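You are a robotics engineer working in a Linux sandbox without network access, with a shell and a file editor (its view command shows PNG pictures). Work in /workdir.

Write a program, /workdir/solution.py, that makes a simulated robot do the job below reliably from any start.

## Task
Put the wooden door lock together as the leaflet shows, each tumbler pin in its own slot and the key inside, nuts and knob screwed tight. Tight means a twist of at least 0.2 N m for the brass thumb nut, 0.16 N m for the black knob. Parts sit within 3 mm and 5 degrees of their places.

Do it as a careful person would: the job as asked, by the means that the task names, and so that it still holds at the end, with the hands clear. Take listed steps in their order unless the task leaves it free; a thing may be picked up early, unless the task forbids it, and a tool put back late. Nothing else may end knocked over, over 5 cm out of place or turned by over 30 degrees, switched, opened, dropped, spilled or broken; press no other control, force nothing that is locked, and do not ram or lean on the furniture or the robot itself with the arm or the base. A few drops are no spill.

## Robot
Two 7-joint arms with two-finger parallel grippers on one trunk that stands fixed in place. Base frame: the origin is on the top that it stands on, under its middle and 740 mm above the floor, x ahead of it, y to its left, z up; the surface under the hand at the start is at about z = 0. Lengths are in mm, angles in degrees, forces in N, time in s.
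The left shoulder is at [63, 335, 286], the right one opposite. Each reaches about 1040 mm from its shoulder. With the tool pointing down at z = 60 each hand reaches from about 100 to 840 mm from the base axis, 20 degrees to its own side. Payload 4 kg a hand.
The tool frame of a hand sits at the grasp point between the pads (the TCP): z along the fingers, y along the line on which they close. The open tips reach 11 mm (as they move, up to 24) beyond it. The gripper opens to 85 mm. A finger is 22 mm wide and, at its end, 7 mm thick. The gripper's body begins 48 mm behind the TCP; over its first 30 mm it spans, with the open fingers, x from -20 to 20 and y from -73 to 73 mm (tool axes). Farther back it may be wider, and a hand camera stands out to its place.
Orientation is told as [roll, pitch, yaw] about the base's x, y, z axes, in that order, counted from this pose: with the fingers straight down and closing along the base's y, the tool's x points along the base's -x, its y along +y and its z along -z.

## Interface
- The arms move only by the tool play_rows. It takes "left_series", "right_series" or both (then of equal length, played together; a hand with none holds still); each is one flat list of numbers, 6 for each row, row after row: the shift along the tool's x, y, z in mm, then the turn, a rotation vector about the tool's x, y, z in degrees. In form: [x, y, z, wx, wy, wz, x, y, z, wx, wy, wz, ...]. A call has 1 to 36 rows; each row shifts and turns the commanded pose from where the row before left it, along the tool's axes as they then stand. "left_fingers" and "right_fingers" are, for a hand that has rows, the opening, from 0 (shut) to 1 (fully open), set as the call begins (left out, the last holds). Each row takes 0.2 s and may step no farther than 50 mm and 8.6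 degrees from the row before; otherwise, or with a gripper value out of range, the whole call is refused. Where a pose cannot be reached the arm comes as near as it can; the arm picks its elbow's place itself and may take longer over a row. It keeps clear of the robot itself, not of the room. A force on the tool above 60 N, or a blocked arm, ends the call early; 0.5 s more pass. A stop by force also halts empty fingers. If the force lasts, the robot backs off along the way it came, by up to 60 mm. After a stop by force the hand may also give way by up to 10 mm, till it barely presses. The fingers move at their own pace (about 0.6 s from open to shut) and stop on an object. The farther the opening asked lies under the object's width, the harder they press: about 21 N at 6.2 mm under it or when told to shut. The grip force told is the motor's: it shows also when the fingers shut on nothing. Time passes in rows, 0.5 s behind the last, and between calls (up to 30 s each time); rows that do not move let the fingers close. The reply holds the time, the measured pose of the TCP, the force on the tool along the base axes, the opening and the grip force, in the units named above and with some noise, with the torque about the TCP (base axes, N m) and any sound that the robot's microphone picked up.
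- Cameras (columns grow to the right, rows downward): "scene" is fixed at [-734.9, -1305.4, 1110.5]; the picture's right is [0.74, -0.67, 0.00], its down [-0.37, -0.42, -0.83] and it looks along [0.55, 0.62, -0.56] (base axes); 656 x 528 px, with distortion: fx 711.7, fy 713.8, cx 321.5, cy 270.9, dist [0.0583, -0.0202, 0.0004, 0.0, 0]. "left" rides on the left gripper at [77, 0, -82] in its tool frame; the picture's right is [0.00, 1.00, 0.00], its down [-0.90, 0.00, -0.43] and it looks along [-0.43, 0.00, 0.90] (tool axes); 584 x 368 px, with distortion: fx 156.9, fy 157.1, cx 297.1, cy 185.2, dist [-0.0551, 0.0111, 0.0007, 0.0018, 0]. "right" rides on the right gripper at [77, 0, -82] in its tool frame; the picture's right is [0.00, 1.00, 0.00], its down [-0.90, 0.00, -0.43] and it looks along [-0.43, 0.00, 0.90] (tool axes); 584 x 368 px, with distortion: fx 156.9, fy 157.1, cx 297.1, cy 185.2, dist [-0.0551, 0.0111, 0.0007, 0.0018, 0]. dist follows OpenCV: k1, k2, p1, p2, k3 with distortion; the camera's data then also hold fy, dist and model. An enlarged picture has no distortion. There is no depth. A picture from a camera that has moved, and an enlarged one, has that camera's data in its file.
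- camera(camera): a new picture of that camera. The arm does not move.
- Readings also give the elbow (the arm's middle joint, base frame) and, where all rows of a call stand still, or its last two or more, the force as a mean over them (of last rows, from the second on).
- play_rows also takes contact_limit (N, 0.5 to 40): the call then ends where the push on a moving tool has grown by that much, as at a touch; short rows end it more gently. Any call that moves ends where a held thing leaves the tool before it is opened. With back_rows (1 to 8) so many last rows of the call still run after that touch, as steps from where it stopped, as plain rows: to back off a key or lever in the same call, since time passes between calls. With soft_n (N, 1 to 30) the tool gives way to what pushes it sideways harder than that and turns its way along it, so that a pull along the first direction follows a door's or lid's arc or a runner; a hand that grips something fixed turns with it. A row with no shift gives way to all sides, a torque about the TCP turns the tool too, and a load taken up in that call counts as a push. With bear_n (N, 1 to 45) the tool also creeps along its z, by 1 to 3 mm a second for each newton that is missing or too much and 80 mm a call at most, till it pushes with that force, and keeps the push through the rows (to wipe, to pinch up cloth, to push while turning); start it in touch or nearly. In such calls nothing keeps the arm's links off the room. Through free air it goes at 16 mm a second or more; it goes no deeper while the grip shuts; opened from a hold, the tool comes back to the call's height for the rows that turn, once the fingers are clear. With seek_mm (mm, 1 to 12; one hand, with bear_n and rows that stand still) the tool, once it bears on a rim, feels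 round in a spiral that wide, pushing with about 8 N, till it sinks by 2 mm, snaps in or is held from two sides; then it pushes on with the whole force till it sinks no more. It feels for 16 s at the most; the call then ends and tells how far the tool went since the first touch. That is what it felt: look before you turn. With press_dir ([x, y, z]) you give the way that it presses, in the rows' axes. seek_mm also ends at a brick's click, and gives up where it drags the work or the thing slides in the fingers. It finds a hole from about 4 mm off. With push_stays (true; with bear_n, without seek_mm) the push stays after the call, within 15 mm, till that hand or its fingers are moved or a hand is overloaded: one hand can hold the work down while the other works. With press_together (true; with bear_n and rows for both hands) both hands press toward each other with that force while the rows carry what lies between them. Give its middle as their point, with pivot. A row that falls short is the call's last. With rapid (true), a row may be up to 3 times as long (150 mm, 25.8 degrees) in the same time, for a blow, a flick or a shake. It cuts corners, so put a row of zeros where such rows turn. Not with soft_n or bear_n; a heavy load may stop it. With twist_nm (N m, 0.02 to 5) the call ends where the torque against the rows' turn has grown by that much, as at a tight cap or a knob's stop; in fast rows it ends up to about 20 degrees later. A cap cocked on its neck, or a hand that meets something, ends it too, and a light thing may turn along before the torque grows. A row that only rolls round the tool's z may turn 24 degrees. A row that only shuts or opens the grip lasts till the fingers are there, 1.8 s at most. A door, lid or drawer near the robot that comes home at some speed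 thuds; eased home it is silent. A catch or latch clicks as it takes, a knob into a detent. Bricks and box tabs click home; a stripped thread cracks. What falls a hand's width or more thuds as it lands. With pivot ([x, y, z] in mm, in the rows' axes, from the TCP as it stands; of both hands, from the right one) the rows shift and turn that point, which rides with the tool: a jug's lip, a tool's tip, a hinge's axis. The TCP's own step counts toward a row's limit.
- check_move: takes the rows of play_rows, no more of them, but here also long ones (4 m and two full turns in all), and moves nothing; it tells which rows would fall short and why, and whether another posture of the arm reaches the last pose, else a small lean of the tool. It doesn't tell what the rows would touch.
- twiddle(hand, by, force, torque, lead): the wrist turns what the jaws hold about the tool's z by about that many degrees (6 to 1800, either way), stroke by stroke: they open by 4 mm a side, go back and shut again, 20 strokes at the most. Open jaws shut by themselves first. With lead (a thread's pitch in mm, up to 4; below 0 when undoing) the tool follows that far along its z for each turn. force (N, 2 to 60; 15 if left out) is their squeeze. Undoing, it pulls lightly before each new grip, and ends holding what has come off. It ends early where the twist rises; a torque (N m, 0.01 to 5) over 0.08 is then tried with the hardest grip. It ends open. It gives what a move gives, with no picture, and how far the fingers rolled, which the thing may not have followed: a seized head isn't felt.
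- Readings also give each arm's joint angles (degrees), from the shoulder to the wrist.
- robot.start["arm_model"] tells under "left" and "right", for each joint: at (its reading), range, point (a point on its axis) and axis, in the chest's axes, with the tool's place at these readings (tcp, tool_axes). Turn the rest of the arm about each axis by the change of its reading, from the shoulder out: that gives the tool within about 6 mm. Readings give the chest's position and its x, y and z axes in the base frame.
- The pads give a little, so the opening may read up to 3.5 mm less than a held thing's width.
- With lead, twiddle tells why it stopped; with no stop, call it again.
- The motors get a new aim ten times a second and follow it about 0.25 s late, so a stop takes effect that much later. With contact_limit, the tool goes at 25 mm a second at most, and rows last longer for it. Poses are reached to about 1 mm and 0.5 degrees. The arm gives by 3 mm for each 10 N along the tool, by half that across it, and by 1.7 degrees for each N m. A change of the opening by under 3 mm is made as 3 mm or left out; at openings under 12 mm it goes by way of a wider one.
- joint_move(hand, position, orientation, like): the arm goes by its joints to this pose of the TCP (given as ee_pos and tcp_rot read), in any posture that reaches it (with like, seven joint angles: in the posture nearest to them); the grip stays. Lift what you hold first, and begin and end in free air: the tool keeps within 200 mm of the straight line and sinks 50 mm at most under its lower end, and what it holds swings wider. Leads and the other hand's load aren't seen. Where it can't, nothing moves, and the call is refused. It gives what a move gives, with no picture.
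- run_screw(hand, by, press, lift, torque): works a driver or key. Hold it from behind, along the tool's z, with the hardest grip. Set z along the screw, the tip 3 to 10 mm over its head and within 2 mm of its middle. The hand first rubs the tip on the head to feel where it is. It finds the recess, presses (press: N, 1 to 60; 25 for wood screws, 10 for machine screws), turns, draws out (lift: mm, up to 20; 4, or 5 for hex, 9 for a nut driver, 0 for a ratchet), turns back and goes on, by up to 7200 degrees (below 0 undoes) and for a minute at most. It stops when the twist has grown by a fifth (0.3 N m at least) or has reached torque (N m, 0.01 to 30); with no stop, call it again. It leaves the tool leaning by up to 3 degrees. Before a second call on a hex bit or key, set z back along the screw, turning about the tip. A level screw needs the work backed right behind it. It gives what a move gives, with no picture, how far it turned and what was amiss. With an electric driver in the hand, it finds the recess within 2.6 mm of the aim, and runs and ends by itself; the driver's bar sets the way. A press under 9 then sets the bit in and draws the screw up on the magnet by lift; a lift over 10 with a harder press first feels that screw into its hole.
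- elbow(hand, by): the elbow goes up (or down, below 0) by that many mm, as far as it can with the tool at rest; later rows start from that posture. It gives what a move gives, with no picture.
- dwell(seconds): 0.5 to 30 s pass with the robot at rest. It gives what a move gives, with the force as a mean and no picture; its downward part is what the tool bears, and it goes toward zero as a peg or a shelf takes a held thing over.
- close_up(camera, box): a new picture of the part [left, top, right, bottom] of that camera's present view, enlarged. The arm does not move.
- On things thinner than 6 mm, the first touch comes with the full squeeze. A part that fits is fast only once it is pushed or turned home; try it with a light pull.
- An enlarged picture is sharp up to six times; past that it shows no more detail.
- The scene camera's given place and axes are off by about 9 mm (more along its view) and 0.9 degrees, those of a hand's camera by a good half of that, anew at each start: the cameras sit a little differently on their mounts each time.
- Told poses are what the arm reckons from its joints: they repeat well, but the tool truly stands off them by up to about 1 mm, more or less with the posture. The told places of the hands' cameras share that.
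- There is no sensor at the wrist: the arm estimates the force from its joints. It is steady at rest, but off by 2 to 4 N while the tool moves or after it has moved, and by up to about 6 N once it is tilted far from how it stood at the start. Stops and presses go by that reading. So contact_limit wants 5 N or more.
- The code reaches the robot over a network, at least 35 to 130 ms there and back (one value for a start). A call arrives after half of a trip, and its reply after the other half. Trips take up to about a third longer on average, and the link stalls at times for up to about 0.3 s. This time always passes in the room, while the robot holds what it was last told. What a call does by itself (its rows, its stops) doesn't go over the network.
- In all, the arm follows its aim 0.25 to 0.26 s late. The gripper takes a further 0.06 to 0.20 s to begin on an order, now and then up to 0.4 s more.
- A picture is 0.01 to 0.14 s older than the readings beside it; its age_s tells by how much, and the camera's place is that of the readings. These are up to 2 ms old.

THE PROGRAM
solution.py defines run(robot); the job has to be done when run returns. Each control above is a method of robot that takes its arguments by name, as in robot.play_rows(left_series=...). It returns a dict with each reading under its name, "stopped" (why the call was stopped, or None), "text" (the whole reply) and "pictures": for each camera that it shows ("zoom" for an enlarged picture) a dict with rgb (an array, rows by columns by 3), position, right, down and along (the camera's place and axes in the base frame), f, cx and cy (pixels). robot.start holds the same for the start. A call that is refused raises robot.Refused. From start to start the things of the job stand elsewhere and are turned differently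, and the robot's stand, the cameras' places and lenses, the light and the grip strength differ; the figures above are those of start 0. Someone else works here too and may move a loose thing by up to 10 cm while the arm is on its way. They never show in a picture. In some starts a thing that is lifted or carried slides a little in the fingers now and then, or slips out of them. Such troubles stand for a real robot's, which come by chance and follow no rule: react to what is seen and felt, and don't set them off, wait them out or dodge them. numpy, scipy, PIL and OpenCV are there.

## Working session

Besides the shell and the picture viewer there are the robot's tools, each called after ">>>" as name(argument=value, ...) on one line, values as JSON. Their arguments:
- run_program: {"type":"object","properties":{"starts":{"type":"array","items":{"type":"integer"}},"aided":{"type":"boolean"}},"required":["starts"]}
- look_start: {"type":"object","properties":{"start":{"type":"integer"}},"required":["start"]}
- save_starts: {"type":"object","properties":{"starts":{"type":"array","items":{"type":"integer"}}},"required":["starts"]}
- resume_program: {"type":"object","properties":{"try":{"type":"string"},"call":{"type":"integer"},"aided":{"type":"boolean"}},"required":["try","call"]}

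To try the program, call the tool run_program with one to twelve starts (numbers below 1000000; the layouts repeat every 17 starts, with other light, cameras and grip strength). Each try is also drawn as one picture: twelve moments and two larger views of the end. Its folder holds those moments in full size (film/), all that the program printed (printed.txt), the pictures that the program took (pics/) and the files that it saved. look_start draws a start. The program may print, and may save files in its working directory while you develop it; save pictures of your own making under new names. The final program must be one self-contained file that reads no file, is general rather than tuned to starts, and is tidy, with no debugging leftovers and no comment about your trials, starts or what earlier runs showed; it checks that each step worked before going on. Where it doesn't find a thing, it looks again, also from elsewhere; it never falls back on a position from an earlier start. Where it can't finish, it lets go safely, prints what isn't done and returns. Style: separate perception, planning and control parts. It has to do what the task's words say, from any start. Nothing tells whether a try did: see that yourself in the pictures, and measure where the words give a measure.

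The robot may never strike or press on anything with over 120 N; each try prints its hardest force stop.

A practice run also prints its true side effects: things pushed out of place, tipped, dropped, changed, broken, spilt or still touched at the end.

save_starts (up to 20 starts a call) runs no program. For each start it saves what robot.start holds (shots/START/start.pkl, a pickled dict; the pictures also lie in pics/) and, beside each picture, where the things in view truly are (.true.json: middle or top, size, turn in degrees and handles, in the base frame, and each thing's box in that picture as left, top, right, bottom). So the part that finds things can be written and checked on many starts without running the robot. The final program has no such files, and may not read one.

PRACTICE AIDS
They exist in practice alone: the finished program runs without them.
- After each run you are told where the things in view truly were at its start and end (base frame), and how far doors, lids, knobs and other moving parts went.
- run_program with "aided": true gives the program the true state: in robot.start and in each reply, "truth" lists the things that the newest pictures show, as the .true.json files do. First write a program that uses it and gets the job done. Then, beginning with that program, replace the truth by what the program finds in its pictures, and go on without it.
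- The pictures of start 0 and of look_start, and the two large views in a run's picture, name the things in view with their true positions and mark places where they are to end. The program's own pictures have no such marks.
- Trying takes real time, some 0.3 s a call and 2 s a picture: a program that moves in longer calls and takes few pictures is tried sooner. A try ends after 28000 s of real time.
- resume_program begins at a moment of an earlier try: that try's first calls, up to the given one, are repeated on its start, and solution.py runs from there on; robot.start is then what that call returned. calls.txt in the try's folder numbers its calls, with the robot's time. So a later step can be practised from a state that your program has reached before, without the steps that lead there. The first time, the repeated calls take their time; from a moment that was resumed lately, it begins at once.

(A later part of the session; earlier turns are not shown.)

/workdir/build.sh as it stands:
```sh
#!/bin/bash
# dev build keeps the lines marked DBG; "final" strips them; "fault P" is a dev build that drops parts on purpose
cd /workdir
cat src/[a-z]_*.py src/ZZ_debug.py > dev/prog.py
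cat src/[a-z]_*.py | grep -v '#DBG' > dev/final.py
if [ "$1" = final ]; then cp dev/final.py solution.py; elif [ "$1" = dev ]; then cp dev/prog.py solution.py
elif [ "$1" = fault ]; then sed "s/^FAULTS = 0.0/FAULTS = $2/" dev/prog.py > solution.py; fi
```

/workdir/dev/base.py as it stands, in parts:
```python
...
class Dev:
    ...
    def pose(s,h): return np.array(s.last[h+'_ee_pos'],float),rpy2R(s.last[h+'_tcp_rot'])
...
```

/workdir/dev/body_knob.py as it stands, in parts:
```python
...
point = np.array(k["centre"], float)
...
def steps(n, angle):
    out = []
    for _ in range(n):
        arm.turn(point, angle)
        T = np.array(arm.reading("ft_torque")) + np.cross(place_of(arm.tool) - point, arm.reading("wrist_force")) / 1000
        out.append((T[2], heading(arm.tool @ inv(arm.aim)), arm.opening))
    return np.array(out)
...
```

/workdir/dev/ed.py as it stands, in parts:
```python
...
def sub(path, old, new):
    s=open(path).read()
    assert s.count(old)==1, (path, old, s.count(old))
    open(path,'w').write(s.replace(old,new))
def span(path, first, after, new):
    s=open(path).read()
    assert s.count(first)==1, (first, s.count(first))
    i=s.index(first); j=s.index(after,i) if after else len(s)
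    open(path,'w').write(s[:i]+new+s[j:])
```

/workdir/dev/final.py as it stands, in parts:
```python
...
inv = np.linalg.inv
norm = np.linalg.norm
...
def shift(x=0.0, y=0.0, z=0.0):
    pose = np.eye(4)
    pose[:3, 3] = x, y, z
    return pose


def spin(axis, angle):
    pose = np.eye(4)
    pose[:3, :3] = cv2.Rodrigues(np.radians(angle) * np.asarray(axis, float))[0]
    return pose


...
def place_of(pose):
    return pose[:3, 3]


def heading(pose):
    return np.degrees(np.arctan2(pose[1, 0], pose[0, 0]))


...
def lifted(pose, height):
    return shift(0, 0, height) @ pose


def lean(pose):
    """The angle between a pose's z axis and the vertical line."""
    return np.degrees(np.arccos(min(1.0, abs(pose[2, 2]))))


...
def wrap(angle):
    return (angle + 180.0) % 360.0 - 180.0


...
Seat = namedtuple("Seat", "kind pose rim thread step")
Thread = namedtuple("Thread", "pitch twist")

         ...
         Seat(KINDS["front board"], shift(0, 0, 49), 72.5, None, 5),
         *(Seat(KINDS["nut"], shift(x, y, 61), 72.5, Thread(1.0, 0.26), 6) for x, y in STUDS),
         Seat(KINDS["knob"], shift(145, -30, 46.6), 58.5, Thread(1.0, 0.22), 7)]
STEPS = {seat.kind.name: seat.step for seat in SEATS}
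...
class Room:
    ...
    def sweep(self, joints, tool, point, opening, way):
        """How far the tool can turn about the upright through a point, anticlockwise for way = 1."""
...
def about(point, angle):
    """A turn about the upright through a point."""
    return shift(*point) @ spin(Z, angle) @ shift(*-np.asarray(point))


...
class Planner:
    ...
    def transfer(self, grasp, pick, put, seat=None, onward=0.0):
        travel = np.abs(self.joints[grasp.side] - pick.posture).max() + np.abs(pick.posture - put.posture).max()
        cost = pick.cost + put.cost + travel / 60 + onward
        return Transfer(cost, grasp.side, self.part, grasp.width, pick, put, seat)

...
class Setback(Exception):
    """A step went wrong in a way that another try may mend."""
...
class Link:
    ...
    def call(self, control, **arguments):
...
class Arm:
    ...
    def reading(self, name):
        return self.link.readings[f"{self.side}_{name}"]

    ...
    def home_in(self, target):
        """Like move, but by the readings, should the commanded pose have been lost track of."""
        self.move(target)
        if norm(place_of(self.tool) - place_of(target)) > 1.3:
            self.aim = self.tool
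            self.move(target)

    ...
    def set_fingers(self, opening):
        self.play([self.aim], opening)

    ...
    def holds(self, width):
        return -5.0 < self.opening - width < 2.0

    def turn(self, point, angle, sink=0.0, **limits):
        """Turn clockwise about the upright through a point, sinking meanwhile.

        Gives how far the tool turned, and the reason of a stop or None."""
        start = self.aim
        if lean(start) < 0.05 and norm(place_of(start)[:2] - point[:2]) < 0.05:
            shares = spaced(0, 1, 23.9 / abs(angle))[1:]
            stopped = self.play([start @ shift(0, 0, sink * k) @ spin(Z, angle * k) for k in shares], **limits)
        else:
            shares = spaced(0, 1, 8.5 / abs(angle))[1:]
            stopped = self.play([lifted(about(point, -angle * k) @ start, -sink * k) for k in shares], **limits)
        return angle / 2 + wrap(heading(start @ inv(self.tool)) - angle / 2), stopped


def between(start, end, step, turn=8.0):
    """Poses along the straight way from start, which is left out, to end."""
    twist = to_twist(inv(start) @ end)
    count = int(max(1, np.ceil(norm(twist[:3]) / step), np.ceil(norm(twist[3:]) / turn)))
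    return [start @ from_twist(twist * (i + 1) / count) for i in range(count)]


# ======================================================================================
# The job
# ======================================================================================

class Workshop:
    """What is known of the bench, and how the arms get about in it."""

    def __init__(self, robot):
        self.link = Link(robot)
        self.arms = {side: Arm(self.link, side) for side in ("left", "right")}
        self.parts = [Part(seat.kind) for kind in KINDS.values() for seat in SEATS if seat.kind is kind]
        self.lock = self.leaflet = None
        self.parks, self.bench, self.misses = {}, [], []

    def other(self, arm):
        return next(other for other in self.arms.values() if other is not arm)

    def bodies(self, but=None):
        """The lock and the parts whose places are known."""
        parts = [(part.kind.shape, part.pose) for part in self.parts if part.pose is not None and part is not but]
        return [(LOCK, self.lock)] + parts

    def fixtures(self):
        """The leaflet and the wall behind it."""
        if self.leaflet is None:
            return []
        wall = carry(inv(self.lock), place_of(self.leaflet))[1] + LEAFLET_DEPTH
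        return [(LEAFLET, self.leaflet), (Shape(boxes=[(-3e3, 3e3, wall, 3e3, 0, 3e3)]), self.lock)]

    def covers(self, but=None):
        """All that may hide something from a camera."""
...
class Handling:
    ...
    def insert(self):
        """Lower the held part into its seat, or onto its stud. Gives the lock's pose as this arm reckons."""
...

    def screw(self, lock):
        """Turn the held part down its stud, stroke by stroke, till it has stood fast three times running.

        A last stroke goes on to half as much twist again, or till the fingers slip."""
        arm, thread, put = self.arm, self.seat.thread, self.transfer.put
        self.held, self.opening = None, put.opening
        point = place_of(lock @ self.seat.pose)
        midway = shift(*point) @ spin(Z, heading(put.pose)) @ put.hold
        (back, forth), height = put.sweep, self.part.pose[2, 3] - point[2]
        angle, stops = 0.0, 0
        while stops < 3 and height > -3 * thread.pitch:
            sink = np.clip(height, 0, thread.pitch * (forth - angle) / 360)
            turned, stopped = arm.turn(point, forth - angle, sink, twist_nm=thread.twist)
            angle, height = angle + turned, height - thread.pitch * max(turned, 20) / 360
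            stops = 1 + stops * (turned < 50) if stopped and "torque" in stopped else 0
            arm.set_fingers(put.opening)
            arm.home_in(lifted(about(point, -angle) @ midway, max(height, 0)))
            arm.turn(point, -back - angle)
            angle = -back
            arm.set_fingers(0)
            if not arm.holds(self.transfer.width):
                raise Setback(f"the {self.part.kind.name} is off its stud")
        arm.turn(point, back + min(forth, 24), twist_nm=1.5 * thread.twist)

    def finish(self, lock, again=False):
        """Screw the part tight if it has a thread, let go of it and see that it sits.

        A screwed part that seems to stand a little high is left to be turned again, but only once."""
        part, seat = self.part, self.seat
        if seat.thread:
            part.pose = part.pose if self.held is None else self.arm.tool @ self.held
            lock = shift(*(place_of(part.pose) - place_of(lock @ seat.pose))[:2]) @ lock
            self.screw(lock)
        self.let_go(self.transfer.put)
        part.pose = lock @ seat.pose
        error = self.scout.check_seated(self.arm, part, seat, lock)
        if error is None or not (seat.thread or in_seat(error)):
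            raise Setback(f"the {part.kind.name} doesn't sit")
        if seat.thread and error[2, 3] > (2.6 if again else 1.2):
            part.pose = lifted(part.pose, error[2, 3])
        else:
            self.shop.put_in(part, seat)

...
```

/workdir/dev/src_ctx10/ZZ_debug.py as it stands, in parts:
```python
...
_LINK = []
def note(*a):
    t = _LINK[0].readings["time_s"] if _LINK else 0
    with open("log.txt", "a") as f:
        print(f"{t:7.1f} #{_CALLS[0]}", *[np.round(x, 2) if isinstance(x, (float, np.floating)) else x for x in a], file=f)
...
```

```bash
cd /workdir; cat runs/032_start73/log.txt | cut -c14-260
```

```text
knob {'name': 'black knob', 'centre': [734.0, -35.0, 65.0], 'size': [28.0, 28.0, 32.0], 'yaw': 44.0, 'tilt': 0, 'foot_top_z': [49.0, 81.0]}
yaw -6.0 T held 0.118 (0.076) free 0.073 (0.074) | lag held 0.121 (0.090) free 0.010 (0.051)
     [ 0.16  0.07  0.08  0.16  0.24  0.11 -0.01  0.16  0.19  0.01] [-0.02  0.06  0.16 -0.02  0.16  0.28  0.16  0.18  0.08  0.18] [28.1 28.1 28.1 28.1 28.1 28.1 28.1 28.1 28.1 28.1]
     [ 0.01  0.07  0.14  0.18 -0.02  0.12 -0.03  0.17  0.03  0.05] [ 0.   -0.1   0.04  0.04 -0.06  0.04  0.04  0.06  0.06 -0.02]
yaw -56.0 T held 0.063 (0.063) free 0.070 (0.076) | lag held 0.105 (0.078) free -0.006 (0.101)
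     [ 0.07  0.1   0.07  0.01  0.08 -0.05  0.06  0.16  0.15 -0.01] [ 0.14  0.04  0.04  0.04  0.04  0.18  0.22  0.12 -0.    0.22] [27.6 27.6 27.6 27.6 27.6 27.6 27.6 27.6 27.6 27.6]
     [ 0.    0.1   0.07 -0.07  0.14 -0.    0.03  0.12  0.19  0.12] [-0.1  -0.1  -0.08 -0.06 -0.16  0.14  0.14  0.04  0.06  0.06]
yaw -106.0 T held 0.124 (0.089) free 0.028 (0.077) | lag held 0.060 (0.120) free -0.059 (0.123)
     [ 0.07 -0.    0.1   0.26  0.1   0.13  0.06  0.04  0.21  0.27] [ 0.2 -0.  -0.1 -0.1 -0.1  0.1  0.2  0.1  0.2  0.1] [27.6 27.6 27.6 27.6 27.6 27.6 27.6 27.6 27.6 27.6]
     [ 0.02  0.07 -0.14 -0.03 -0.05  0.14  0.04  0.08  0.06  0.09] [-0.02 -0.    0.02  0.02 -0.08 -0.18  0.02  0.14 -0.26 -0.24]
yaw -156.0 T held 0.113 (0.053) free 0.066 (0.077) | lag held 0.056 (0.076) free -0.008 (0.060)
     [0.1  0.15 0.11 0.11 0.14 0.04 0.05 0.21 0.05 0.17] [ 0.02  0.12  0.02  0.1  -0.02  0.1   0.1   0.2  -0.04 -0.04] [27.6 27.6 27.6 27.6 27.6 27.6 27.6 27.6 27.6 27.6]
     [ 0.03 -0.02  0.02 -0.01  0.13  0.15  0.14  0.18  0.09 -0.04] [ 0.02  0.12 -0.04 -0.04 -0.04 -0.02 -0.12 -0.   -0.    0.04]
yaw 154.0 T held 0.052 (0.106) free 0.025 (0.053) | lag held -0.061 (0.156) free 0.113 (0.090)
     [-0.01 -0.    0.1   0.05  0.06 -0.09  0.33  0.04 -0.04  0.08] [ 0.1   0.2  -0.02 -0.02 -0.22 -0.22 -0.32  0.06 -0.   -0.16] [28.1 28.1 28.1 28.1 28.1 28.1 28.1 28.1 28.1 28.1]
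     [ 0.07 -0.05  0.1  -0.01  0.04  0.06 -0.05  0.07  0.06 -0.04] [ 0.04  0.14  0.16  0.02  0.2   0.22  0.12  0.04  0.24 -0.04]
yaw 104.0 T held 0.095 (0.072) free 0.030 (0.091) | lag held 0.091 (0.097) free -0.001 (0.133)
     [ 0.   -0.01  0.2   0.18  0.11  0.11  0.15  0.05  0.14  0.01] [ 0.04  0.12  0.22 -0.    0.18  0.04  0.22 -0.1   0.08  0.12] [28.1 28.1 28.1 28.1 28.1 28.1 28.1 28.1 28.1 28.1]
     [ 0.03 -0.07 -0.02  0.12  0.09 -0.08 -0.11  0.11  0.08  0.16] [-0.14  0.08  0.08  0.08  0.08  0.1   0.1  -0.24 -0.22  0.08]
yaw 55.0 T held 0.051 (0.066) free 0.074 (0.071) | lag held -0.040 (0.106) free 0.039 (0.076)
     [ 0.01  0.12 -0.03 -0.05  0.05  0.12  0.07  0.17  0.03  0.01] [-0.02  0.06  0.04 -0.16 -0.2  -0.16 -0.1   0.14  0.02 -0.  ] [27.6 27.6 27.6 27.6 27.6 27.6 27.6 27.6 27.6 27.6]
     [ 0.07  0.05  0.09  0.02  0.14 -0.01  0.16  0.13 -0.06  0.16] [-0.04  0.08  0.12  0.14  0.14 -0.06  0.04  0.06 -0.04 -0.04]
yaw 5.0 T held 0.079 (0.079) free 0.051 (0.081) | lag held 0.062 (0.155) free 0.012 (0.156)
     [ 0.09  0.11  0.03  0.13 -0.06 -0.03  0.19  0.07  0.05  0.19] [ 0.2   0.28  0.26 -0.24 -0.06  0.02 -0.   -0.    0.18 -0.  ] [27.6 27.6 27.6 27.6 27.6 27.6 27.6 27.6 27.6 27.6]
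     [ 0.02  0.13  0.2  -0.   -0.03  0.12  0.07 -0.04  0.1  -0.05] [ 0.06 -0.24 -0.22  0.04  0.24  0.04 -0.06  0.06 -0.04  0.26]
yaw -37.0 T held 0.153 (0.154) free 0.037 (0.074) | lag held 0.228 (0.141) free 0.010 (0.151)
     [-0.12  0.02 -0.03  0.05  0.18  0.3   0.22  0.22  0.32  0.36] [ 0.2   0.2  -0.02  0.16  0.32  0.1   0.2   0.28  0.54  0.32] [28.1 28.1 28.1 28.1 28.1 27.6 27.6 27.6 27.1 27.6]
     [-0.05 -0.02 -0.03  0.1   0.02  0.09 -0.07  0.07  0.16  0.1 ] [ 0.16  0.08 -0.16  0.04  0.24 -0.12  0.2  -0.16 -0.18  0.02]
yaw -38.0 T held 0.345 (0.047) free -0.014 (0.089) | lag held 0.566 (0.205) free 0.003 (0.039)
     [0.28 0.38 0.35 0.34 0.38 0.3  0.41 0.35 0.26 0.39] [0.46 0.98 0.76 0.6  0.5  0.58 0.74 0.22 0.42 0.42] [27.1 27.6 28.1 28.1 27.6 27.6 28.1 28.1 27.6 27.1]
     [-0.02 -0.14 -0.02 -0.04 -0.13 -0.05  0.05  0.14 -0.05  0.12] [ 0.08 -0.   -0.04 -0.   -0.    0.02  0.02 -0.04 -0.04  0.06]
yaw -38.0 T held 0.398 (0.127) free 0.037 (0.085) | lag held 0.493 (0.193) free -0.007 (0.145)
     [0.33 0.61 0.48 0.27 0.15 0.55 0.42 0.41 0.33 0.43] [0.44 0.84 0.7  0.56 0.28 0.64 0.54 0.44 0.18 0.32] [27.6 27.6 28.1 28.1 27.6 27.6 28.1 28.1 27.6 27.1]
     [ 0.04 -0.13 -0.05  0.04  0.15  0.03 -0.02  0.16  0.04  0.11] [ 0.06 -0.32  0.04  0.12  0.22  0.02 -0.    0.06 -0.06 -0.18]
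yaw -38.0 T held 0.417 (0.071) free 0.055 (0.110) | lag held 0.485 (0.224) free 0.051 (0.130)
     [0.36 0.54 0.37 0.43 0.38 0.53 0.34 0.4  0.35 0.48] [0.64 0.78 0.7  0.64 0.34 0.7  0.3  0.4  0.08 0.28] [27.6 27.6 28.1 28.1 27.6 27.6 28.1 28.1 27.6 27.1]
     [-0.06 -0.01 -0.02  0.23  0.06 -0.03 -0.04  0.21  0.    0.21] [ 0.1  -0.    0.2  -0.22  0.14  0.26 -0.06  0.08  0.04 -0.  ]
yaw -38.0 T held 0.358 (0.093) free 0.065 (0.128) | lag held 0.447 (0.164) free 0.040 (0.113)
     [0.27 0.46 0.26 0.35 0.43 0.51 0.45 0.35 0.24 0.27] [0.42 0.62 0.56 0.58 0.24 0.3  0.68 0.32 0.2  0.56] [27.6 27.6 28.1 28.1 27.6 27.6 28.1 28.1 27.6 27.6]
     [-0.07  0.06  0.01 -0.01 -0.18  0.04  0.2   0.23  0.2   0.17] [-0.    0.12  0.08  0.24 -0.06  0.2  -0.    0.02 -0.14 -0.04]
yaw -38.0 T held 0.359 (0.134) free 0.063 (0.093) | lag held 0.406 (0.255) free 0.032 (0.127)
     [0.4  0.46 0.31 0.2  0.41 0.31 0.48 0.54 0.07 0.41] [ 0.48  0.84  0.54  0.46  0.2   0.52  0.54  0.46 -0.14  0.16] [27.6 27.6 28.1 28.1 27.6 27.6 28.1 28.1 27.6 27.1]
     [-0.07  0.03  0.11  0.06 -0.01 -0.04  0.2   0.21  0.13  0.  ] [-0.02  0.06  0.22  0.24  0.14  0.02 -0.   -0.14 -0.14 -0.04]
```

```bash
cd /workdir; python - <<'E'
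import sys; sys.path.insert(0,'dev')
from ed import *
sub(a, 'Thread(1.0, 0.26)', 'Thread(1.0, 0.2)')
sub(a, 'Thread(1.0, 0.22)', 'Thread(1.0, 0.16)')
sub(a, '''Thread = namedtuple("Thread", "pitch twist")''', '''# A thread's pitch, and the twist in N m from which it counts as tight.
Thread = namedtuple("Thread", "pitch twist")''')
sub(d, '''        return angle / 2 + wrap(heading(start @ inv(self.tool)) - angle / 2), stopped

''', '''        return angle / 2 + wrap(heading(start @ inv(self.tool)) - angle / 2), stopped

    def twist_about(self, point):
        """The twist in N m that the tool feels against a clockwise turn about the upright through a point."""
        lever = (place_of(self.tool) - point) / 1000
        return self.reading("ft_torque")[2] + np.cross(lever, self.reading("wrist_force"))[2]


class Screwing:
    """Turns a held part down its stud in strokes, till it is measured to be tight.

    Each move leaves the torque reading off by about half of a tight part's twist. So a stop by torque
    is only a hint, and the twist is gauged as a mean over many short moves.
    `point` is the part's seat, `height` how far it is reckoned to be above it, and `angle` how far
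    the hand is turned clockwise from the middle of its sweep."""

    STOP, STANDING, SAFETY = 0.26, 0.12, 1.25
    GAUGE_STEPS, GAUGE_STEP = 12, 4.0

    def __init__(self, arm, transfer, point, height):
        self.arm, self.transfer, self.point, self.height = arm, transfer, point, height
        self.thread, (self.back, self.forth) = transfer.seat.thread, transfer.put.sweep
        self.midway = shift(*point) @ spin(Z, heading(transfer.put.pose)) @ transfer.put.hold
        self.angle = 0.0

    def carry_out(self):
        """Gives the twist that the part bears in the end."""
        twists = []
        while len(twists) < 6 and (len(twists) < 2 or np.mean(twists) < self.SAFETY * self.thread.twist):
            if self.height < -3 * self.thread.pitch:
                raise Setback(f"the {self.transfer.part.kind.name} turns without getting tight")
            if twists or self.stroke() or self.height < 0:
                twist = self.gauge()
                twists = twists + [twist] if twist > self.STANDING else []
            if not twists:
                self.regrip()
        return float(np.mean(twists))

    def stroke(self):
        """Turn to the end of the sweep. Tells whether the hand was stopped on the way."""
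        sink = np.clip(self.height, 0, self.thread.pitch * (self.forth - self.angle) / 360)
        turned, stopped = self.arm.turn(self.point, self.forth - self.angle, sink, twist_nm=self.STOP)
        self.angle += turned
        self.height -= self.thread.pitch * turned / 360
        note("stroke", round(turned), bool(stopped), self.height, true_yaw(self))  #DBG
        return bool(stopped)

    def go_back(self):
        """Let go, and return to the start of the sweep."""
        arm = self.arm
        arm.set_fingers(self.transfer.put.opening)
        arm.home_in(lifted(about(self.point, -self.angle) @ self.midway, max(self.height, 0)))
        arm.turn(self.point, -self.back - self.angle)
        self.angle = -self.back

    def regrip(self):
        self.go_back()
        self.arm.set_fingers(0)
        if not self.arm.holds(self.transfer.width):
            raise Setback(f"the {self.transfer.part.kind.name} is off its stud")

    def felt(self):
        """The mean twist that the hand feels as it turns on in short steps."""
        twists = []
        for _ in range(self.GAUGE_STEPS):
            self.angle += self.arm.turn(self.point, self.GAUGE_STEP)[0]
            twists.append(self.arm.twist_about(self.point))
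        note("   felt %.3f sd %.3f" % (np.mean(twists), np.std(twists)), np.array(twists), self.arm.reading("gripper_force"), lean(self.arm.aim))  #DBG
        return np.mean(twists)

    @functools.cached_property
    def idle(self):
        """What the hand feels in such steps with the fingers open."""
        twists = []
        for _ in range(2):
            self.go_back()
            twists.append(self.felt())
        return np.mean(twists)

    def gauge(self):
        """The twist with which the part resists. On a tight one the fingers slip, and a loose one turns on."""
        idle = self.idle
        self.regrip()
        twist = self.felt() - idle
        if twist <= self.STANDING:
            self.height -= self.thread.pitch * self.GAUGE_STEPS * self.GAUGE_STEP / 360
        note("GAUGE %.3f" % twist, self.transfer.part.kind.name, self.height, true_yaw(self))  #DBG
        return twist

''')
span(e, '    def screw(self, lock):', '    def finish(self', '')
sub(e, '''            lock = shift(*(place_of(part.pose) - place_of(lock @ seat.pose))[:2]) @ lock
            self.screw(lock)
''', '''            lock = shift(*(place_of(part.pose) - place_of(lock @ seat.pose))[:2]) @ lock
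            self.screw(place_of(lock @ seat.pose))
''')
sub(e, '''    def finish(self''', '''    def screw(self, point):
        """Screw the part down to its seat at this point."""
        self.held, self.opening = None, self.transfer.put.opening
        twist = Screwing(self.arm, self.transfer, point, self.part.pose[2, 3] - point[2]).carry_out()
        verdict = "tight" if twist >= self.seat.thread.twist else "only as tight as the fingers get it"
        print(f"The {self.part.kind.name} is {verdict}: {twist:.2f} N m.")

    def finish(self''')
open('src/ZZ_debug.py','a').write('''
def true_yaw(s):
    if "truth" not in _LINK[0].robot.start: return ""
    T = [t for t in _LINK[0].call("camera", camera=s.arm.side).get("truth") or [] if ("nut" in t["name"] or "knob" in t["name"]) and norm(np.array(t["centre"][:2]) - s.point[:2]) < 6]
    return "true yaw %s z %s" % (T[0]["yaw"], T[0]["centre"][2]) if T else "unseen"
''')
E
./build.sh dev; python dev/names.py dev/final.py; awk 'length>120' dev/final.py
```

```text
undefined set() unused {'_', 'run'}
```

```bash
cd /workdir; sed -i 's/note("stroke", round(turned), bool(stopped), self.height, true_yaw(self))/note("stroke", round(turned), bool(stopped), self.height)/' src/d_control.py; ./build.sh dev
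```

```text
(no output)
```

>>> run_program(starts=[0,73,38,61], aided=true)

```text
start 0: the program ran to its end; ended at 2030 s after 1622 calls; force stops 0; side effects: none; picture: runs/033_start0/film.png
truly, at the start (base frame, mm): notched sliding bar middle [447.0, 275.0, 18.0], turned 3.0 degrees; red tumbler pin middle [469.0, 53.0, 12.0], turned -162.0 degrees; cream tumbler pin middle [180.0, 76.0, 12.0], turned 168.0 degrees; black tumbler pin middle [366.0, 193.0, 12.0], turned 105.0 degrees; yellow tumbler pin middle [500.0, -41.0, 12.0], turned -51.0 degrees; toothed wooden key middle [295.0, -24.0, 6.0], turned 4.0 degrees; lock front board middle [216.0, -513.0, 15.0], turned -59.0 degrees; brass thumb nut middle [489.0, -383.0, 7.0], turned -28.0 degrees; brass thumb nut middle [498.0, -466.0, 7.0], turned -67.0 degrees; brass thumb nut middle [498.0, -239.0, 7.0], turned -20.0 degrees; brass thumb nut middle [185.0, -256.0, 7.0], turned 135.0 degrees; black knob middle [207.0, 239.0, 16.0], turned 56.0 degrees; lock leaflet middle [678.0, -223.0, 133.0], turned -89.0 degrees
truly, at the end (base frame, mm): notched sliding bar middle [315.0, -256.0, 42.0], turned -90.0 degrees; toothed wooden key middle [358.0, -191.0, 42.0], turned -90.0 degrees; lock front board middle [345.0, -240.0, 64.0], turned 90.0 degrees; brass thumb nut middle [286.0, -328.0, 69.0], turned -37.0 degrees; brass thumb nut middle [404.0, -328.0, 69.0], turned -74.0 degrees; brass thumb nut middle [404.0, -152.0, 69.0], turned 88.0 degrees; brass thumb nut middle [286.0, -152.0, 69.0], turned 125.0 degrees; black knob middle [314.0, -386.0, 64.0], turned -35.0 degrees
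Trying again: the cream pin has been moved.
Trying again: the right arm was stopped: stopped in row 5 (right hand): the held thing left the tool; the commanded pose is now the measured one.
The nut is only as tight as the fingers get it: 0.18 N m.
The nut is only as tight as the fingers get it: 0.16 N m.
The nut is only as tight as the fingers get it: 0.19 N m.
The nut is only as tight as the fingers get it: 0.16 N m.
The knob is tight: 0.29 N m.
The lock is together.

start 73: the program ran to its end; ended at 1859 s after 1186 calls; force stops 0; side effects: none; picture: runs/033_start73/film.png
truly, at the start (base frame, mm): notched sliding bar middle [149.0, 89.0, 18.0], turned 90.0 degrees; red tumbler pin middle [299.0, 38.0, 12.0], turned -176.0 degrees; cream tumbler pin middle [222.0, -42.0, 12.0], turned -23.0 degrees; black tumbler pin middle [384.0, -185.0, 12.0], turned 50.0 degrees; yellow tumbler pin middle [296.0, 134.0, 12.0], turned -24.0 degrees; toothed wooden key middle [379.0, 18.0, 6.0], turned 98.0 degrees; lock front board middle [926.0, -122.0, 15.0], turned -6.0 degrees; brass thumb nut middle [625.0, 109.0, 7.0], turned -5.0 degrees; brass thumb nut middle [896.0, 213.0, 7.0], turned -31.0 degrees; brass thumb nut middle [559.0, 143.0, 7.0], turned -67.0 degrees; brass thumb nut middle [638.0, -153.0, 7.0], turned 159.0 degrees; black knob middle [-12.0, 122.0, 16.0], turned 67.0 degrees; lock leaflet middle [558.0, 312.0, 133.0], turned -2.0 degrees
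truly, at the end (base frame, mm): notched sliding bar middle [604.0, -35.0, 42.0], turned 0.0 degrees; toothed wooden key middle [542.0, 7.0, 42.0], turned 0.0 degrees; lock front board middle [590.0, -5.0, 64.0], turned 0.0 degrees; brass thumb nut middle [678.0, 54.0, 68.0], turned 25.0 degrees; brass thumb nut middle [502.0, -64.0, 68.0], turned -91.0 degrees; brass thumb nut middle [502.0, 54.0, 69.0], turned -96.0 degrees; brass thumb nut middle [678.0, -64.0, 68.0], turned 151.0 degrees; black knob middle [734.0, -35.0, 64.0], turned -44.0 degrees; lock leaflet middle [558.0, 312.0, 133.0], turned -2.0 degrees
The nut is tight: 0.25 N m.
The nut is tight: 0.25 N m.
The nut is tight: 0.25 N m.
The nut is only as tight as the fingers get it: 0.19 N m.
The knob is tight: 0.34 N m.
The lock is together.

start 38: the program ran to its end; ended at 2297 s after 1640 calls; force stops 0; side effects: none; picture: runs/033_start38/film.png
truly, at the start (base frame, mm): notched sliding bar middle [166.0, 153.0, 18.0], turned 77.0 degrees; red tumbler pin middle [-10.0, -91.0, 12.0], turned 52.0 degrees; cream tumbler pin middle [-108.0, -76.0, 12.0], turned -16.0 degrees; black tumbler pin middle [308.0, 168.0, 12.0], turned 101.0 degrees; yellow tumbler pin middle [247.0, -208.0, 12.0], turned 42.0 degrees; toothed wooden key middle [269.0, -26.0, 6.0], turned 92.0 degrees; lock front board middle [800.0, -50.0, 15.0], turned -125.0 degrees; brass thumb nut middle [449.0, 138.0, 7.0], turned 86.0 degrees; brass thumb nut middle [346.0, 112.0, 7.0], turned 141.0 degrees; brass thumb nut middle [790.0, 133.0, 7.0], turned 99.0 degrees; brass thumb nut middle [508.0, 165.0, 7.0], turned 54.0 degrees; black knob middle [134.0, -112.0, 16.0], turned -133.0 degrees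; lock leaflet middle [478.0, 331.0, 133.0], turned 0.0 degrees
truly, at the end (base frame, mm): notched sliding bar middle [506.0, -35.0, 42.0], turned 0.0 degrees; toothed wooden key middle [442.0, 8.0, 42.0], turned 0.0 degrees; lock front board middle [490.0, -5.0, 64.0], turned 180.0 degrees; brass thumb nut middle [402.0, 54.0, 69.0], turned 53.0 degrees; brass thumb nut middle [578.0, 54.0, 68.0], turned 137.0 degrees; brass thumb nut middle [402.0, -64.0, 69.0], turned 94.0 degrees; brass thumb nut middle [578.0, -64.0, 68.0], turned 18.0 degrees; black knob middle [636.0, -36.0, 64.0], turned 28.0 degrees; lock leaflet middle [478.0, 331.0, 133.0], turned 0.0 degrees
Trying again: the right arm was stopped: stopped (right hand): the held thing left the tool; the commanded pose is now the measured one.
The nut is only as tight as the fingers get it: 0.17 N m.
The nut is tight: 0.20 N m.
The nut is only as tight as the fingers get it: 0.16 N m.
Trying again: the left arm was stopped: stopped in row 5 (left hand): the held thing left the tool; the commanded pose is now the measured one.
The nut is only as tight as the fingers get it: 0.17 N m.
Trying again: the left arm was stopped: stopped (left hand): the held thing left the tool; the commanded pose is now the measured one.
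The knob is tight: 0.25 N m.
The lock is together.

start 61: the program ran to its end; ended at 1475 s after 1027 calls; force stops 0; side effects: none; picture: runs/033_start61/film.png
truly, at the start (base frame, mm): notched sliding bar middle [484.0, 288.0, 18.0], turned -5.0 degrees; red tumbler pin middle [155.0, 214.0, 12.0], turned 167.0 degrees; cream tumbler pin middle [518.0, 450.0, 12.0], turned 124.0 degrees; black tumbler pin middle [192.0, 333.0, 12.0], turned -108.0 degrees; yellow tumbler pin middle [336.0, 410.0, 12.0], turned -156.0 degrees; toothed wooden key middle [302.0, 97.0, 6.0], turned 16.0 degrees; lock front board middle [237.0, -427.0, 15.0], turned -103.0 degrees; brass thumb nut middle [498.0, -124.0, 7.0], turned 142.0 degrees; brass thumb nut middle [507.0, -279.0, 7.0], turned 156.0 degrees; brass thumb nut middle [428.0, -457.0, 7.0], turned -42.0 degrees; brass thumb nut middle [642.0, -410.0, 7.0], turned -123.0 degrees; black knob middle [482.0, 51.0, 16.0], turned 31.0 degrees; lock leaflet middle [654.0, -131.0, 133.0], turned -86.0 degrees; cover bead middle [345.0, -631.0, 6.0], turned 0.0 degrees
truly, at the end (base frame, mm): notched sliding bar middle [315.0, -154.0, 42.0], turned -90.0 degrees; toothed wooden key middle [357.0, -91.0, 42.0], turned -90.0 degrees; lock front board middle [345.0, -141.0, 64.0], turned -90.0 degrees; brass thumb nut middle [404.0, -52.0, 68.0], turned 125.0 degrees; brass thumb nut middle [404.0, -228.0, 68.0], turned 144.0 degrees; brass thumb nut middle [286.0, -228.0, 68.0], turned -19.0 degrees; brass thumb nut middle [286.0, -52.0, 68.0], turned -18.0 degrees; black knob middle [315.0, -284.0, 64.0], turned 1.0 degrees
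The nut is tight: 0.26 N m.
The nut is tight: 0.29 N m.
The nut is tight: 0.29 N m.
The nut is tight: 0.30 N m.
The knob is tight: 0.36 N m.
The lock is together.
```

```bash
cd /workdir; for d in runs/033*; do echo == $d; grep -E "GAUGE|felt" $d/log.txt | awk '/felt/ {printf "(%s sd %s) ", $4, $6; g=$(NF-1); l=$NF} /GAUGE/ {print "=>", $4, $5, $6, $9, "grip", g, "lean", l}'; done
```

```text
== runs/033_start0
(0.036 sd 0.046) (0.002 sd 0.089) (0.081 sd 0.038) => 0.062 nut -0.07 67.0 grip 21.0 lean 0.0
(0.100 sd 0.071) => 0.081 nut -0.87 157.0 grip 21.5 lean 0.0
(0.225 sd 0.127) => 0.206 nut -1.06 92.0 grip 20.7 lean 0.0
(0.220 sd 0.102) => 0.201 nut -1.06 91.0 grip 20.7 lean 0.0
(0.170 sd 0.112) => 0.151 nut -1.06 90.0 grip 20.9 lean 0.0
(0.166 sd 0.148) => 0.147 nut -1.06 89.0 grip 20.4 lean 0.0
(0.249 sd 0.151) => 0.230 nut -1.06 89.0 grip 21.0 lean 0.0
(0.183 sd 0.122) => 0.164 nut -1.06 88.0 grip 20.9 lean 0.0
(-0.081 sd 0.051) (-0.019 sd 0.087) (-0.006 sd 0.088) => 0.044 nut 5.79 105.0 grip 20.8 lean 12.0
(-0.041 sd 0.068) => 0.010 nut 5.2 -109.0 grip 21.1 lean 12.0
(-0.038 sd 0.056) => 0.012 nut 4.79 103.0 grip 20.2 lean 12.0
(-0.047 sd 0.074) => 0.003 nut 4.27 -77.0 grip 20.4 lean 12.0
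(0.017 sd 0.087) => 0.067 nut 3.87 149.0 grip 21.4 lean 12.0
(0.025 sd 0.065) => 0.075 nut 3.42 -10.0 grip 20.5 lean 12.0
(0.001 sd 0.121) => 0.051 nut 2.94 177.0 grip 21.3 lean 12.0
(0.105 sd 0.071) => 0.155 nut 2.76 59.0 grip 21.3 lean 12.0
(0.016 sd 0.072) => 0.067 nut 2.63 13.0 grip 21.1 lean 12.0
(0.031 sd 0.076) => 0.082 nut 2.23 -121.0 grip 20.6 lean 12.0
(0.002 sd 0.112) => 0.052 nut 1.89 121.0 grip 20.9 lean 12.0
(-0.007 sd 0.063) => 0.043 nut 1.39 -60.0 grip 20.7 lean 12.0
(-0.034 sd 0.034) => 0.016 nut 1.12 -159.0 grip 20.3 lean 12.0
(-0.003 sd 0.064) => 0.047 nut 0.69 43.0 grip 20.8 lean 12.0
(0.085 sd 0.134) => 0.135 nut 0.46 -29.0 grip 20.8 lean 12.0
(0.146 sd 0.143) => 0.197 nut 0.46 -35.0 grip 21.2 lean 12.0
(0.118 sd 0.101) => 0.168 nut 0.46 -36.0 grip 21.0 lean 12.0
(0.137 sd 0.158) => 0.187 nut 0.46 -36.0 grip 21.0 lean 12.0
(0.098 sd 0.117) => 0.148 nut 0.46 -37.0 grip 20.6 lean 12.0
(0.100 sd 0.190) => 0.150 nut 0.46 -37.0 grip 21.0 lean 12.0
(0.082 sd 0.080) (0.012 sd 0.064) (0.111 sd 0.056) => 0.063 nut 3.79 -129.0 grip 20.5 lean 0.0
(0.287 sd 0.156) => 0.240 nut -0.21 -69.0 grip 20.9 lean 0.0
(0.213 sd 0.123) => 0.166 nut -0.21 -70.0 grip 20.5 lean 0.0
(0.200 sd 0.142) => 0.152 nut -0.21 -71.0 grip 20.6 lean 0.0
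(0.265 sd 0.138) => 0.217 nut -0.21 -72.0 grip 21.0 lean 0.0
(0.198 sd 0.116) => 0.151 nut -0.21 -73.0 grip 20.3 lean 0.0
(0.239 sd 0.093) => 0.191 nut -0.21 -74.0 grip 20.9 lean 0.0
(-0.020 sd 0.056) (-0.011 sd 0.069) (-0.015 sd 0.083) => 0.001 nut 3.39 155.0 grip 21.1 lean 12.0
(0.004 sd 0.044) => 0.019 nut 2.99 11.0 grip 21.0 lean 12.0
(0.056 sd 0.059) => 0.071 nut 2.44 171.0 grip 20.8 lean 12.0
(0.142 sd 0.143) => 0.157 nut 0.2 129.0 grip 20.5 lean 12.0
(0.145 sd 0.135) => 0.160 nut 0.2 129.0 grip 20.6 lean 12.0
(0.138 sd 0.143) => 0.153 nut 0.2 128.0 grip 20.8 lean 12.0
(0.142 sd 0.137) => 0.157 nut 0.2 127.0 grip 20.8 lean 12.0
(0.160 sd 0.094) => 0.175 nut 0.2 126.0 grip 20.7 lean 12.0
(0.127 sd 0.109) => 0.143 nut 0.2 126.0 grip 20.5 lean 12.0
(0.056 sd 0.085) (0.047 sd 0.082) (0.338 sd 0.088) => 0.286 knob 0.91 -35.0 grip 20.9 lean 0.0
(0.349 sd 0.091) => 0.298 knob 0.91 -35.0 grip 20.7 lean 0.0
== runs/033_start38
(0.115 sd 0.055) (0.152 sd 0.065) (0.318 sd 0.113) => 0.185 nut 0.12 58.0 grip 22.4 lean 0.0
(0.278 sd 0.135) => 0.144 nut 0.12 57.0 grip 22.7 lean 0.0
(0.306 sd 0.108) => 0.173 nut 0.12 56.0 grip 22.8 lean 0.0
(0.295 sd 0.137) => 0.161 nut 0.12 55.0 grip 22.9 lean 0.0
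(0.298 sd 0.139) => 0.165 nut 0.12 54.0 grip 22.7 lean 0.0
(0.302 sd 0.157) => 0.168 nut 0.12 53.0 grip 22.6 lean 0.0
(0.030 sd 0.071) (0.035 sd 0.050) (0.072 sd 0.045) => 0.039 nut 1.14 -54.0 grip 22.8 lean 0.0
(0.287 sd 0.151) => 0.254 nut 0.32 22.0 grip 22.9 lean 0.0
(0.186 sd 0.139) => 0.153 nut 0.32 21.0 grip 22.5 lean 0.0
(0.222 sd 0.151) => 0.189 nut 0.32 20.0 grip 23.2 lean 0.0
(0.238 sd 0.118) => 0.205 nut 0.32 19.0 grip 23.1 lean 0.0
(0.229 sd 0.120) => 0.196 nut 0.32 19.0 grip 22.9 lean 0.0
(0.251 sd 0.126) => 0.218 nut 0.32 18.0 grip 22.6 lean 0.0
(0.128 sd 0.054) (0.133 sd 0.032) (0.293 sd 0.156) => 0.162 nut 0.61 143.0 grip 22.4 lean 0.0
(0.293 sd 0.137) => 0.162 nut 0.61 141.0 grip 23.3 lean 0.0
(0.296 sd 0.150) => 0.165 nut 0.61 140.0 grip 23.3 lean 0.0
(0.261 sd 0.130) => 0.130 nut 0.61 139.0 grip 22.8 lean 0.0
(0.255 sd 0.121) => 0.124 nut 0.61 138.0 grip 23.1 lean 0.0
(0.322 sd 0.129) => 0.191 nut 0.61 137.0 grip 22.8 lean 0.0
(0.036 sd 0.056) (0.079 sd 0.048) (0.127 sd 0.045) => 0.070 nut 7.74 118.0 grip 22.6 lean 12.0
(0.083 sd 0.045) => 0.025 nut 5.72 122.0 grip 23.0 lean 12.0
(0.091 sd 0.046) => 0.034 nut 5.21 -60.0 grip 23.2 lean 12.0
(0.097 sd 0.051) => 0.040 nut 4.82 160.0 grip 23.6 lean 12.0
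(0.114 sd 0.072) => 0.056 nut 4.25 -41.0 grip 22.2 lean 12.0
(0.101 sd 0.059) => 0.043 nut 3.88 -174.0 grip 23.0 lean 12.0
(0.154 sd 0.031) => 0.097 nut 3.29 -22.0 grip 23.3 lean 12.0
(0.262 sd 0.111) => 0.204 nut 2.62 99.0 grip 22.8 lean 12.0
(0.218 sd 0.130) => 0.160 nut 2.62 97.0 grip 23.4 lean 12.0
(0.235 sd 0.080) => 0.177 nut 2.62 96.0 grip 23.1 lean 12.0
(0.237 sd 0.136) => 0.179 nut 2.62 95.0 grip 22.7 lean 12.0
(0.222 sd 0.143) => 0.164 nut 2.62 94.0 grip 22.4 lean 12.0
(0.219 sd 0.095) => 0.161 nut 2.62 94.0 grip 23.3 lean 12.0
(-0.022 sd 0.061) (-0.028 sd 0.051) (-0.012 sd 0.053) => 0.013 knob 4.2 160.0 grip 23.1 lean 12.0
(-0.023 sd 0.065) => 0.001 knob 3.7 -18.0 grip 22.7 lean 12.0
(-0.011 sd 0.031) => 0.013 knob 3.29 -167.0 grip 22.8 lean 12.0
(0.007 sd 0.049) => 0.032 knob 2.66 -34.0 grip 22.7 lean 12.0
(-0.009 sd 0.069) => 0.016 knob 1.35 -146.0 grip 22.9 lean 12.0
(0.217 sd 0.080) => 0.242 knob -0.15 28.0 grip 22.4 lean 12.0
(0.243 sd 0.100) => 0.267 knob -0.15 28.0 grip 23.0 lean 12.0
== runs/033_start61
(0.008 sd 0.060) (0.004 sd 0.061) (0.174 sd 0.195) => 0.167 nut 0.04 137.0 grip 42.5 lean 0.0
(0.328 sd 0.196) => 0.322 nut 0.04 126.0 grip 42.7 lean 0.0
(0.293 sd 0.215) => 0.287 nut 0.04 125.0 grip 42.7 lean 0.0
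(-0.126 sd 0.065) (-0.157 sd 0.059) (0.067 sd 0.189) => 0.209 nut 0.08 -8.0 grip 43.0 lean 0.0
(0.226 sd 0.203) => 0.368 nut 0.08 -19.0 grip 42.9 lean 0.0
(-0.148 sd 0.049) (-0.116 sd 0.061) (0.129 sd 0.160) => 0.261 nut -0.06 151.0 grip 43.4 lean 0.0
(0.179 sd 0.220) => 0.310 nut -0.06 144.0 grip 43.4 lean 0.0
(-0.101 sd 0.051) (-0.117 sd 0.071) (0.228 sd 0.243) => 0.337 nut 0.63 -16.0 grip 43.1 lean 0.0
(0.155 sd 0.251) => 0.264 nut 0.63 -18.0 grip 43.0 lean 0.0
(-0.054 sd 0.080) (-0.064 sd 0.076) (-0.030 sd 0.095) => 0.029 knob 6.79 -54.0 grip 42.8 lean 0.0
(0.023 sd 0.069) => 0.082 knob 1.14 70.0 grip 43.0 lean 0.0
(0.328 sd 0.164) => 0.388 knob 0.96 0.0 grip 43.0 lean 0.0
(0.273 sd 0.140) => 0.332 knob 0.96 1.0 grip 43.0 lean 0.0
== runs/033_start73
(-0.023 sd 0.032) (-0.060 sd 0.043) (0.222 sd 0.108) => 0.264 nut 0.89 -92.0 grip 31.0 lean 0.0
(0.181 sd 0.176) => 0.223 nut 0.89 -93.0 grip 30.4 lean 0.0
(0.208 sd 0.172) => 0.250 nut 0.89 -94.0 grip 30.5 lean 0.0
(0.236 sd 0.154) => 0.277 nut 0.89 -96.0 grip 31.0 lean 0.0
(0.003 sd 0.065) (0.110 sd 0.064) (0.370 sd 0.112) => 0.314 nut 0.77 152.0 grip 30.4 lean 0.0
(0.252 sd 0.142) => 0.195 nut 0.77 150.0 grip 31.1 lean 0.0
(-0.093 sd 0.060) (-0.069 sd 0.049) (0.197 sd 0.198) => 0.279 nut 0.57 33.0 grip 31.0 lean 0.0
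(0.126 sd 0.180) => 0.207 nut 0.57 31.0 grip 31.3 lean 0.0
(0.133 sd 0.134) => 0.214 nut 0.57 30.0 grip 30.3 lean 0.0
(0.195 sd 0.175) => 0.276 nut 0.57 28.0 grip 30.9 lean 0.0
(0.185 sd 0.174) => 0.266 nut 0.57 27.0 grip 31.1 lean 0.0
(0.165 sd 0.167) => 0.246 nut 0.57 25.0 grip 30.7 lean 0.0
(-0.084 sd 0.086) (-0.064 sd 0.082) (0.098 sd 0.140) => 0.172 nut 1.77 -82.0 grip 30.9 lean 25.0
(0.117 sd 0.163) => 0.190 nut 1.77 -86.0 grip 30.8 lean 25.0
(0.124 sd 0.173) => 0.197 nut 1.77 -88.0 grip 30.4 lean 25.0
(0.085 sd 0.180) => 0.158 nut 1.77 -89.0 grip 30.8 lean 25.0
(0.136 sd 0.182) => 0.210 nut 1.77 -90.0 grip 30.9 lean 25.0
(0.160 sd 0.163) => 0.234 nut 1.77 -91.0 grip 31.0 lean 25.0
(0.047 sd 0.098) (-0.002 sd 0.096) (0.061 sd 0.084) => 0.038 knob 1.53 43.0 grip 31.3 lean 12.0
(0.342 sd 0.103) => 0.320 knob 1.33 -44.0 grip 30.7 lean 12.0
(0.384 sd 0.110) => 0.361 knob 1.33 -44.0 grip 30.8 lean 12.0
```

```bash
cd /workdir; for d in runs/033_start0 runs/033_start38; do echo == $d; grep -E "GAUGE|felt" $d/log.txt | grep -B1 -E "GAUGE 0\.(1[2-9]|[23])" | grep -v "^--" | paste - - | sed -E 's/^.*felt [^[]*(\[[^]]*\]).*GAUGE ([0-9.]+) ([a-z]+).*yaw ([-0-9.]+).*/\1 \2 \3 \4/' ; done
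```

```text
== runs/033_start0
[0.22 0.32 0.13 0.26 0.02 0.18 0.1  0.13 0.33 0.53 0.24 0.24] 0.206 nut 92.0
[0.17 0.33 0.24 0.23 0.16 0.11 0.15 0.04 0.25 0.45 0.26 0.26] 0.201 nut 91.0
[0.15 0.09 0.24 0.24 0.01 0.1  0.08 0.03 0.14 0.29 0.38 0.3 ] 0.151 nut 90.0
[ 0.18  0.18  0.24  0.22  0.2   0.04 -0.13 -0.03  0.06  0.32  0.38  0.34] 0.147 nut 89.0
[ 0.29  0.3   0.38  0.22  0.41  0.25  0.1  -0.06  0.07  0.39  0.47  0.19] 0.230 nut 89.0
[ 0.35  0.17  0.23  0.21  0.16  0.08  0.06  0.02 -0.02  0.34  0.32  0.29] 0.164 nut 88.0
[-0.05  0.05  0.02  0.13  0.13  0.12  0.12  0.18  0.23  0.15  0.05  0.12] 0.155 nut 59.0
[ 0.29  0.2   0.16  0.05  0.1   0.02 -0.05 -0.1  -0.11 -0.01  0.26  0.21] 0.135 nut -29.0
[ 0.39  0.21  0.15  0.36  0.27  0.22  0.13 -0.05  0.11 -0.02  0.   -0.02] 0.197 nut -35.0
[ 0.02  0.11  0.13  0.2   0.21  0.24  0.22  0.22  0.12  0.03  0.03 -0.1 ] 0.168 nut -36.0
[-0.08  0.23  0.3   0.21  0.32  0.16  0.25  0.28  0.11 -0.2   0.07 -0.02] 0.187 nut -36.0
[-0.12  0.2   0.26  0.16  0.22  0.15  0.18  0.13  0.09 -0.02 -0.03 -0.05] 0.148 nut -37.0
[-0.13  0.11  0.42  0.17  0.23  0.31  0.13  0.22  0.08 -0.02 -0.02 -0.3 ] 0.150 nut -37.0
[ 0.01  0.18 -0.02  0.26  0.34  0.44  0.47  0.48  0.38  0.28  0.33  0.29] 0.240 nut -69.0
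[ 0.22  0.28  0.22  0.21  0.09  0.02 -0.02  0.2   0.36  0.4   0.25  0.32] 0.166 nut -70.0
[ 0.34  0.24  0.2   0.16  0.23  0.05 -0.1   0.13  0.48  0.12  0.33  0.21] 0.152 nut -71.0
[0.33 0.25 0.23 0.25 0.12 0.1  0.08 0.14 0.33 0.53 0.48 0.33] 0.217 nut -72.0
[0.17 0.12 0.17 0.22 0.23 0.14 0.03 0.03 0.15 0.35 0.37 0.39] 0.151 nut -73.0
[ 0.29  0.25  0.31  0.29  0.22  0.2   0.22 -0.    0.13  0.32  0.27  0.36] 0.191 nut -74.0
[ 0.3   0.28  0.18  0.12  0.06  0.1   0.17 -0.02 -0.1  -0.04  0.26  0.38] 0.157 nut 129.0
[ 0.31  0.29  0.19  0.11  0.16  0.03  0.14  0.02 -0.04 -0.05  0.17  0.4 ] 0.160 nut 129.0
[ 0.3   0.33  0.28  0.25  0.05  0.16  0.06 -0.02  0.05 -0.12  0.02  0.3 ] 0.153 nut 128.0
[ 0.28  0.35  0.24  0.09  0.18  0.06  0.22  0.12  0.   -0.19  0.11  0.23] 0.157 nut 127.0
[ 0.28  0.2   0.2   0.18  0.22  0.16  0.18  0.15 -0.    0.03  0.02  0.31] 0.175 nut 126.0
[ 0.27  0.19  0.27  0.21  0.16  0.09  0.01  0.18 -0.02 -0.01 -0.03  0.21] 0.143 nut 126.0
[0.26 0.24 0.33 0.27 0.51 0.4  0.34 0.3  0.22 0.32 0.49 0.38] 0.286 knob -35.0
[0.36 0.27 0.25 0.34 0.53 0.38 0.44 0.28 0.2  0.37 0.46 0.32] 0.298 knob -35.0
== runs/033_start38
[0.39 0.38 0.43 0.29 0.32 0.31 0.23 0.06 0.15 0.42 0.42 0.42] 0.185 nut 58.0
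[0.41 0.4  0.28 0.23 0.17 0.16 0.19 0.15 0.04 0.4  0.49 0.41] 0.144 nut 57.0
[0.44 0.35 0.33 0.33 0.34 0.24 0.12 0.21 0.15 0.27 0.49 0.41] 0.173 nut 56.0
[0.47 0.23 0.43 0.45 0.26 0.29 0.24 0.1  0.12 0.1  0.41 0.45] 0.161 nut 55.0
[0.49 0.43 0.47 0.4  0.38 0.23 0.22 0.17 0.06 0.1  0.25 0.38] 0.165 nut 54.0
[ 0.4   0.41  0.32  0.32  0.28  0.37  0.33  0.17 -0.01  0.1   0.29  0.64] 0.168 nut 53.0
[0.03 0.12 0.23 0.48 0.59 0.37 0.35 0.35 0.25 0.35 0.17 0.16] 0.254 nut 22.0
[ 0.11  0.   -0.08  0.31  0.42  0.37  0.29  0.18  0.2   0.19  0.16  0.09] 0.153 nut 21.0
[ 0.    0.09 -0.09  0.32  0.4   0.28  0.4   0.38  0.22  0.28  0.23  0.15] 0.189 nut 20.0
[0.17 0.06 0.07 0.21 0.46 0.3  0.35 0.34 0.33 0.25 0.14 0.16] 0.205 nut 19.0
[0.09 0.08 0.07 0.14 0.47 0.3  0.27 0.27 0.38 0.28 0.24 0.16] 0.196 nut 19.0
[0.16 0.07 0.08 0.09 0.41 0.35 0.38 0.35 0.36 0.35 0.16 0.26] 0.218 nut 18.0
[0.11 0.06 0.36 0.47 0.53 0.42 0.46 0.31 0.33 0.23 0.14 0.09] 0.162 nut 143.0
[0.19 0.15 0.04 0.4  0.43 0.47 0.41 0.49 0.27 0.26 0.2  0.22] 0.162 nut 141.0
[ 0.18  0.18 -0.03  0.34  0.58  0.35  0.39  0.43  0.33  0.38  0.28  0.16] 0.165 nut 140.0
[0.2  0.14 0.04 0.1  0.41 0.44 0.46 0.33 0.3  0.17 0.28 0.26] 0.130 nut 139.0
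[ 0.24  0.16  0.13 -0.01  0.27  0.39  0.46  0.35  0.24  0.33  0.31  0.2 ] 0.124 nut 138.0
[0.29 0.19 0.18 0.07 0.35 0.51 0.45 0.52 0.39 0.33 0.3  0.29] 0.191 nut 137.0
[0.46 0.23 0.32 0.35 0.25 0.2  0.25 0.2  0.16 0.03 0.26 0.43] 0.204 nut 99.0
[0.35 0.4  0.31 0.23 0.01 0.21 0.11 0.26 0.19 0.01 0.14 0.39] 0.160 nut 97.0
[0.41 0.29 0.24 0.3  0.22 0.24 0.17 0.23 0.17 0.2  0.08 0.26] 0.177 nut 96.0
[0.39 0.31 0.26 0.27 0.34 0.25 0.12 0.16 0.07 0.06 0.09 0.52] 0.179 nut 95.0
[ 0.48  0.39  0.33  0.22  0.27  0.29  0.03  0.2   0.12  0.06 -0.02  0.28] 0.164 nut 94.0
[0.2  0.35 0.33 0.24 0.31 0.25 0.33 0.21 0.15 0.07 0.12 0.08] 0.161 nut 94.0
[0.2  0.11 0.03 0.26 0.26 0.33 0.22 0.14 0.23 0.26 0.28 0.27] 0.242 knob 28.0
[ 0.27  0.35 -0.02  0.22  0.3   0.27  0.22  0.13  0.29  0.25  0.28  0.36] 0.267 knob 28.0
```

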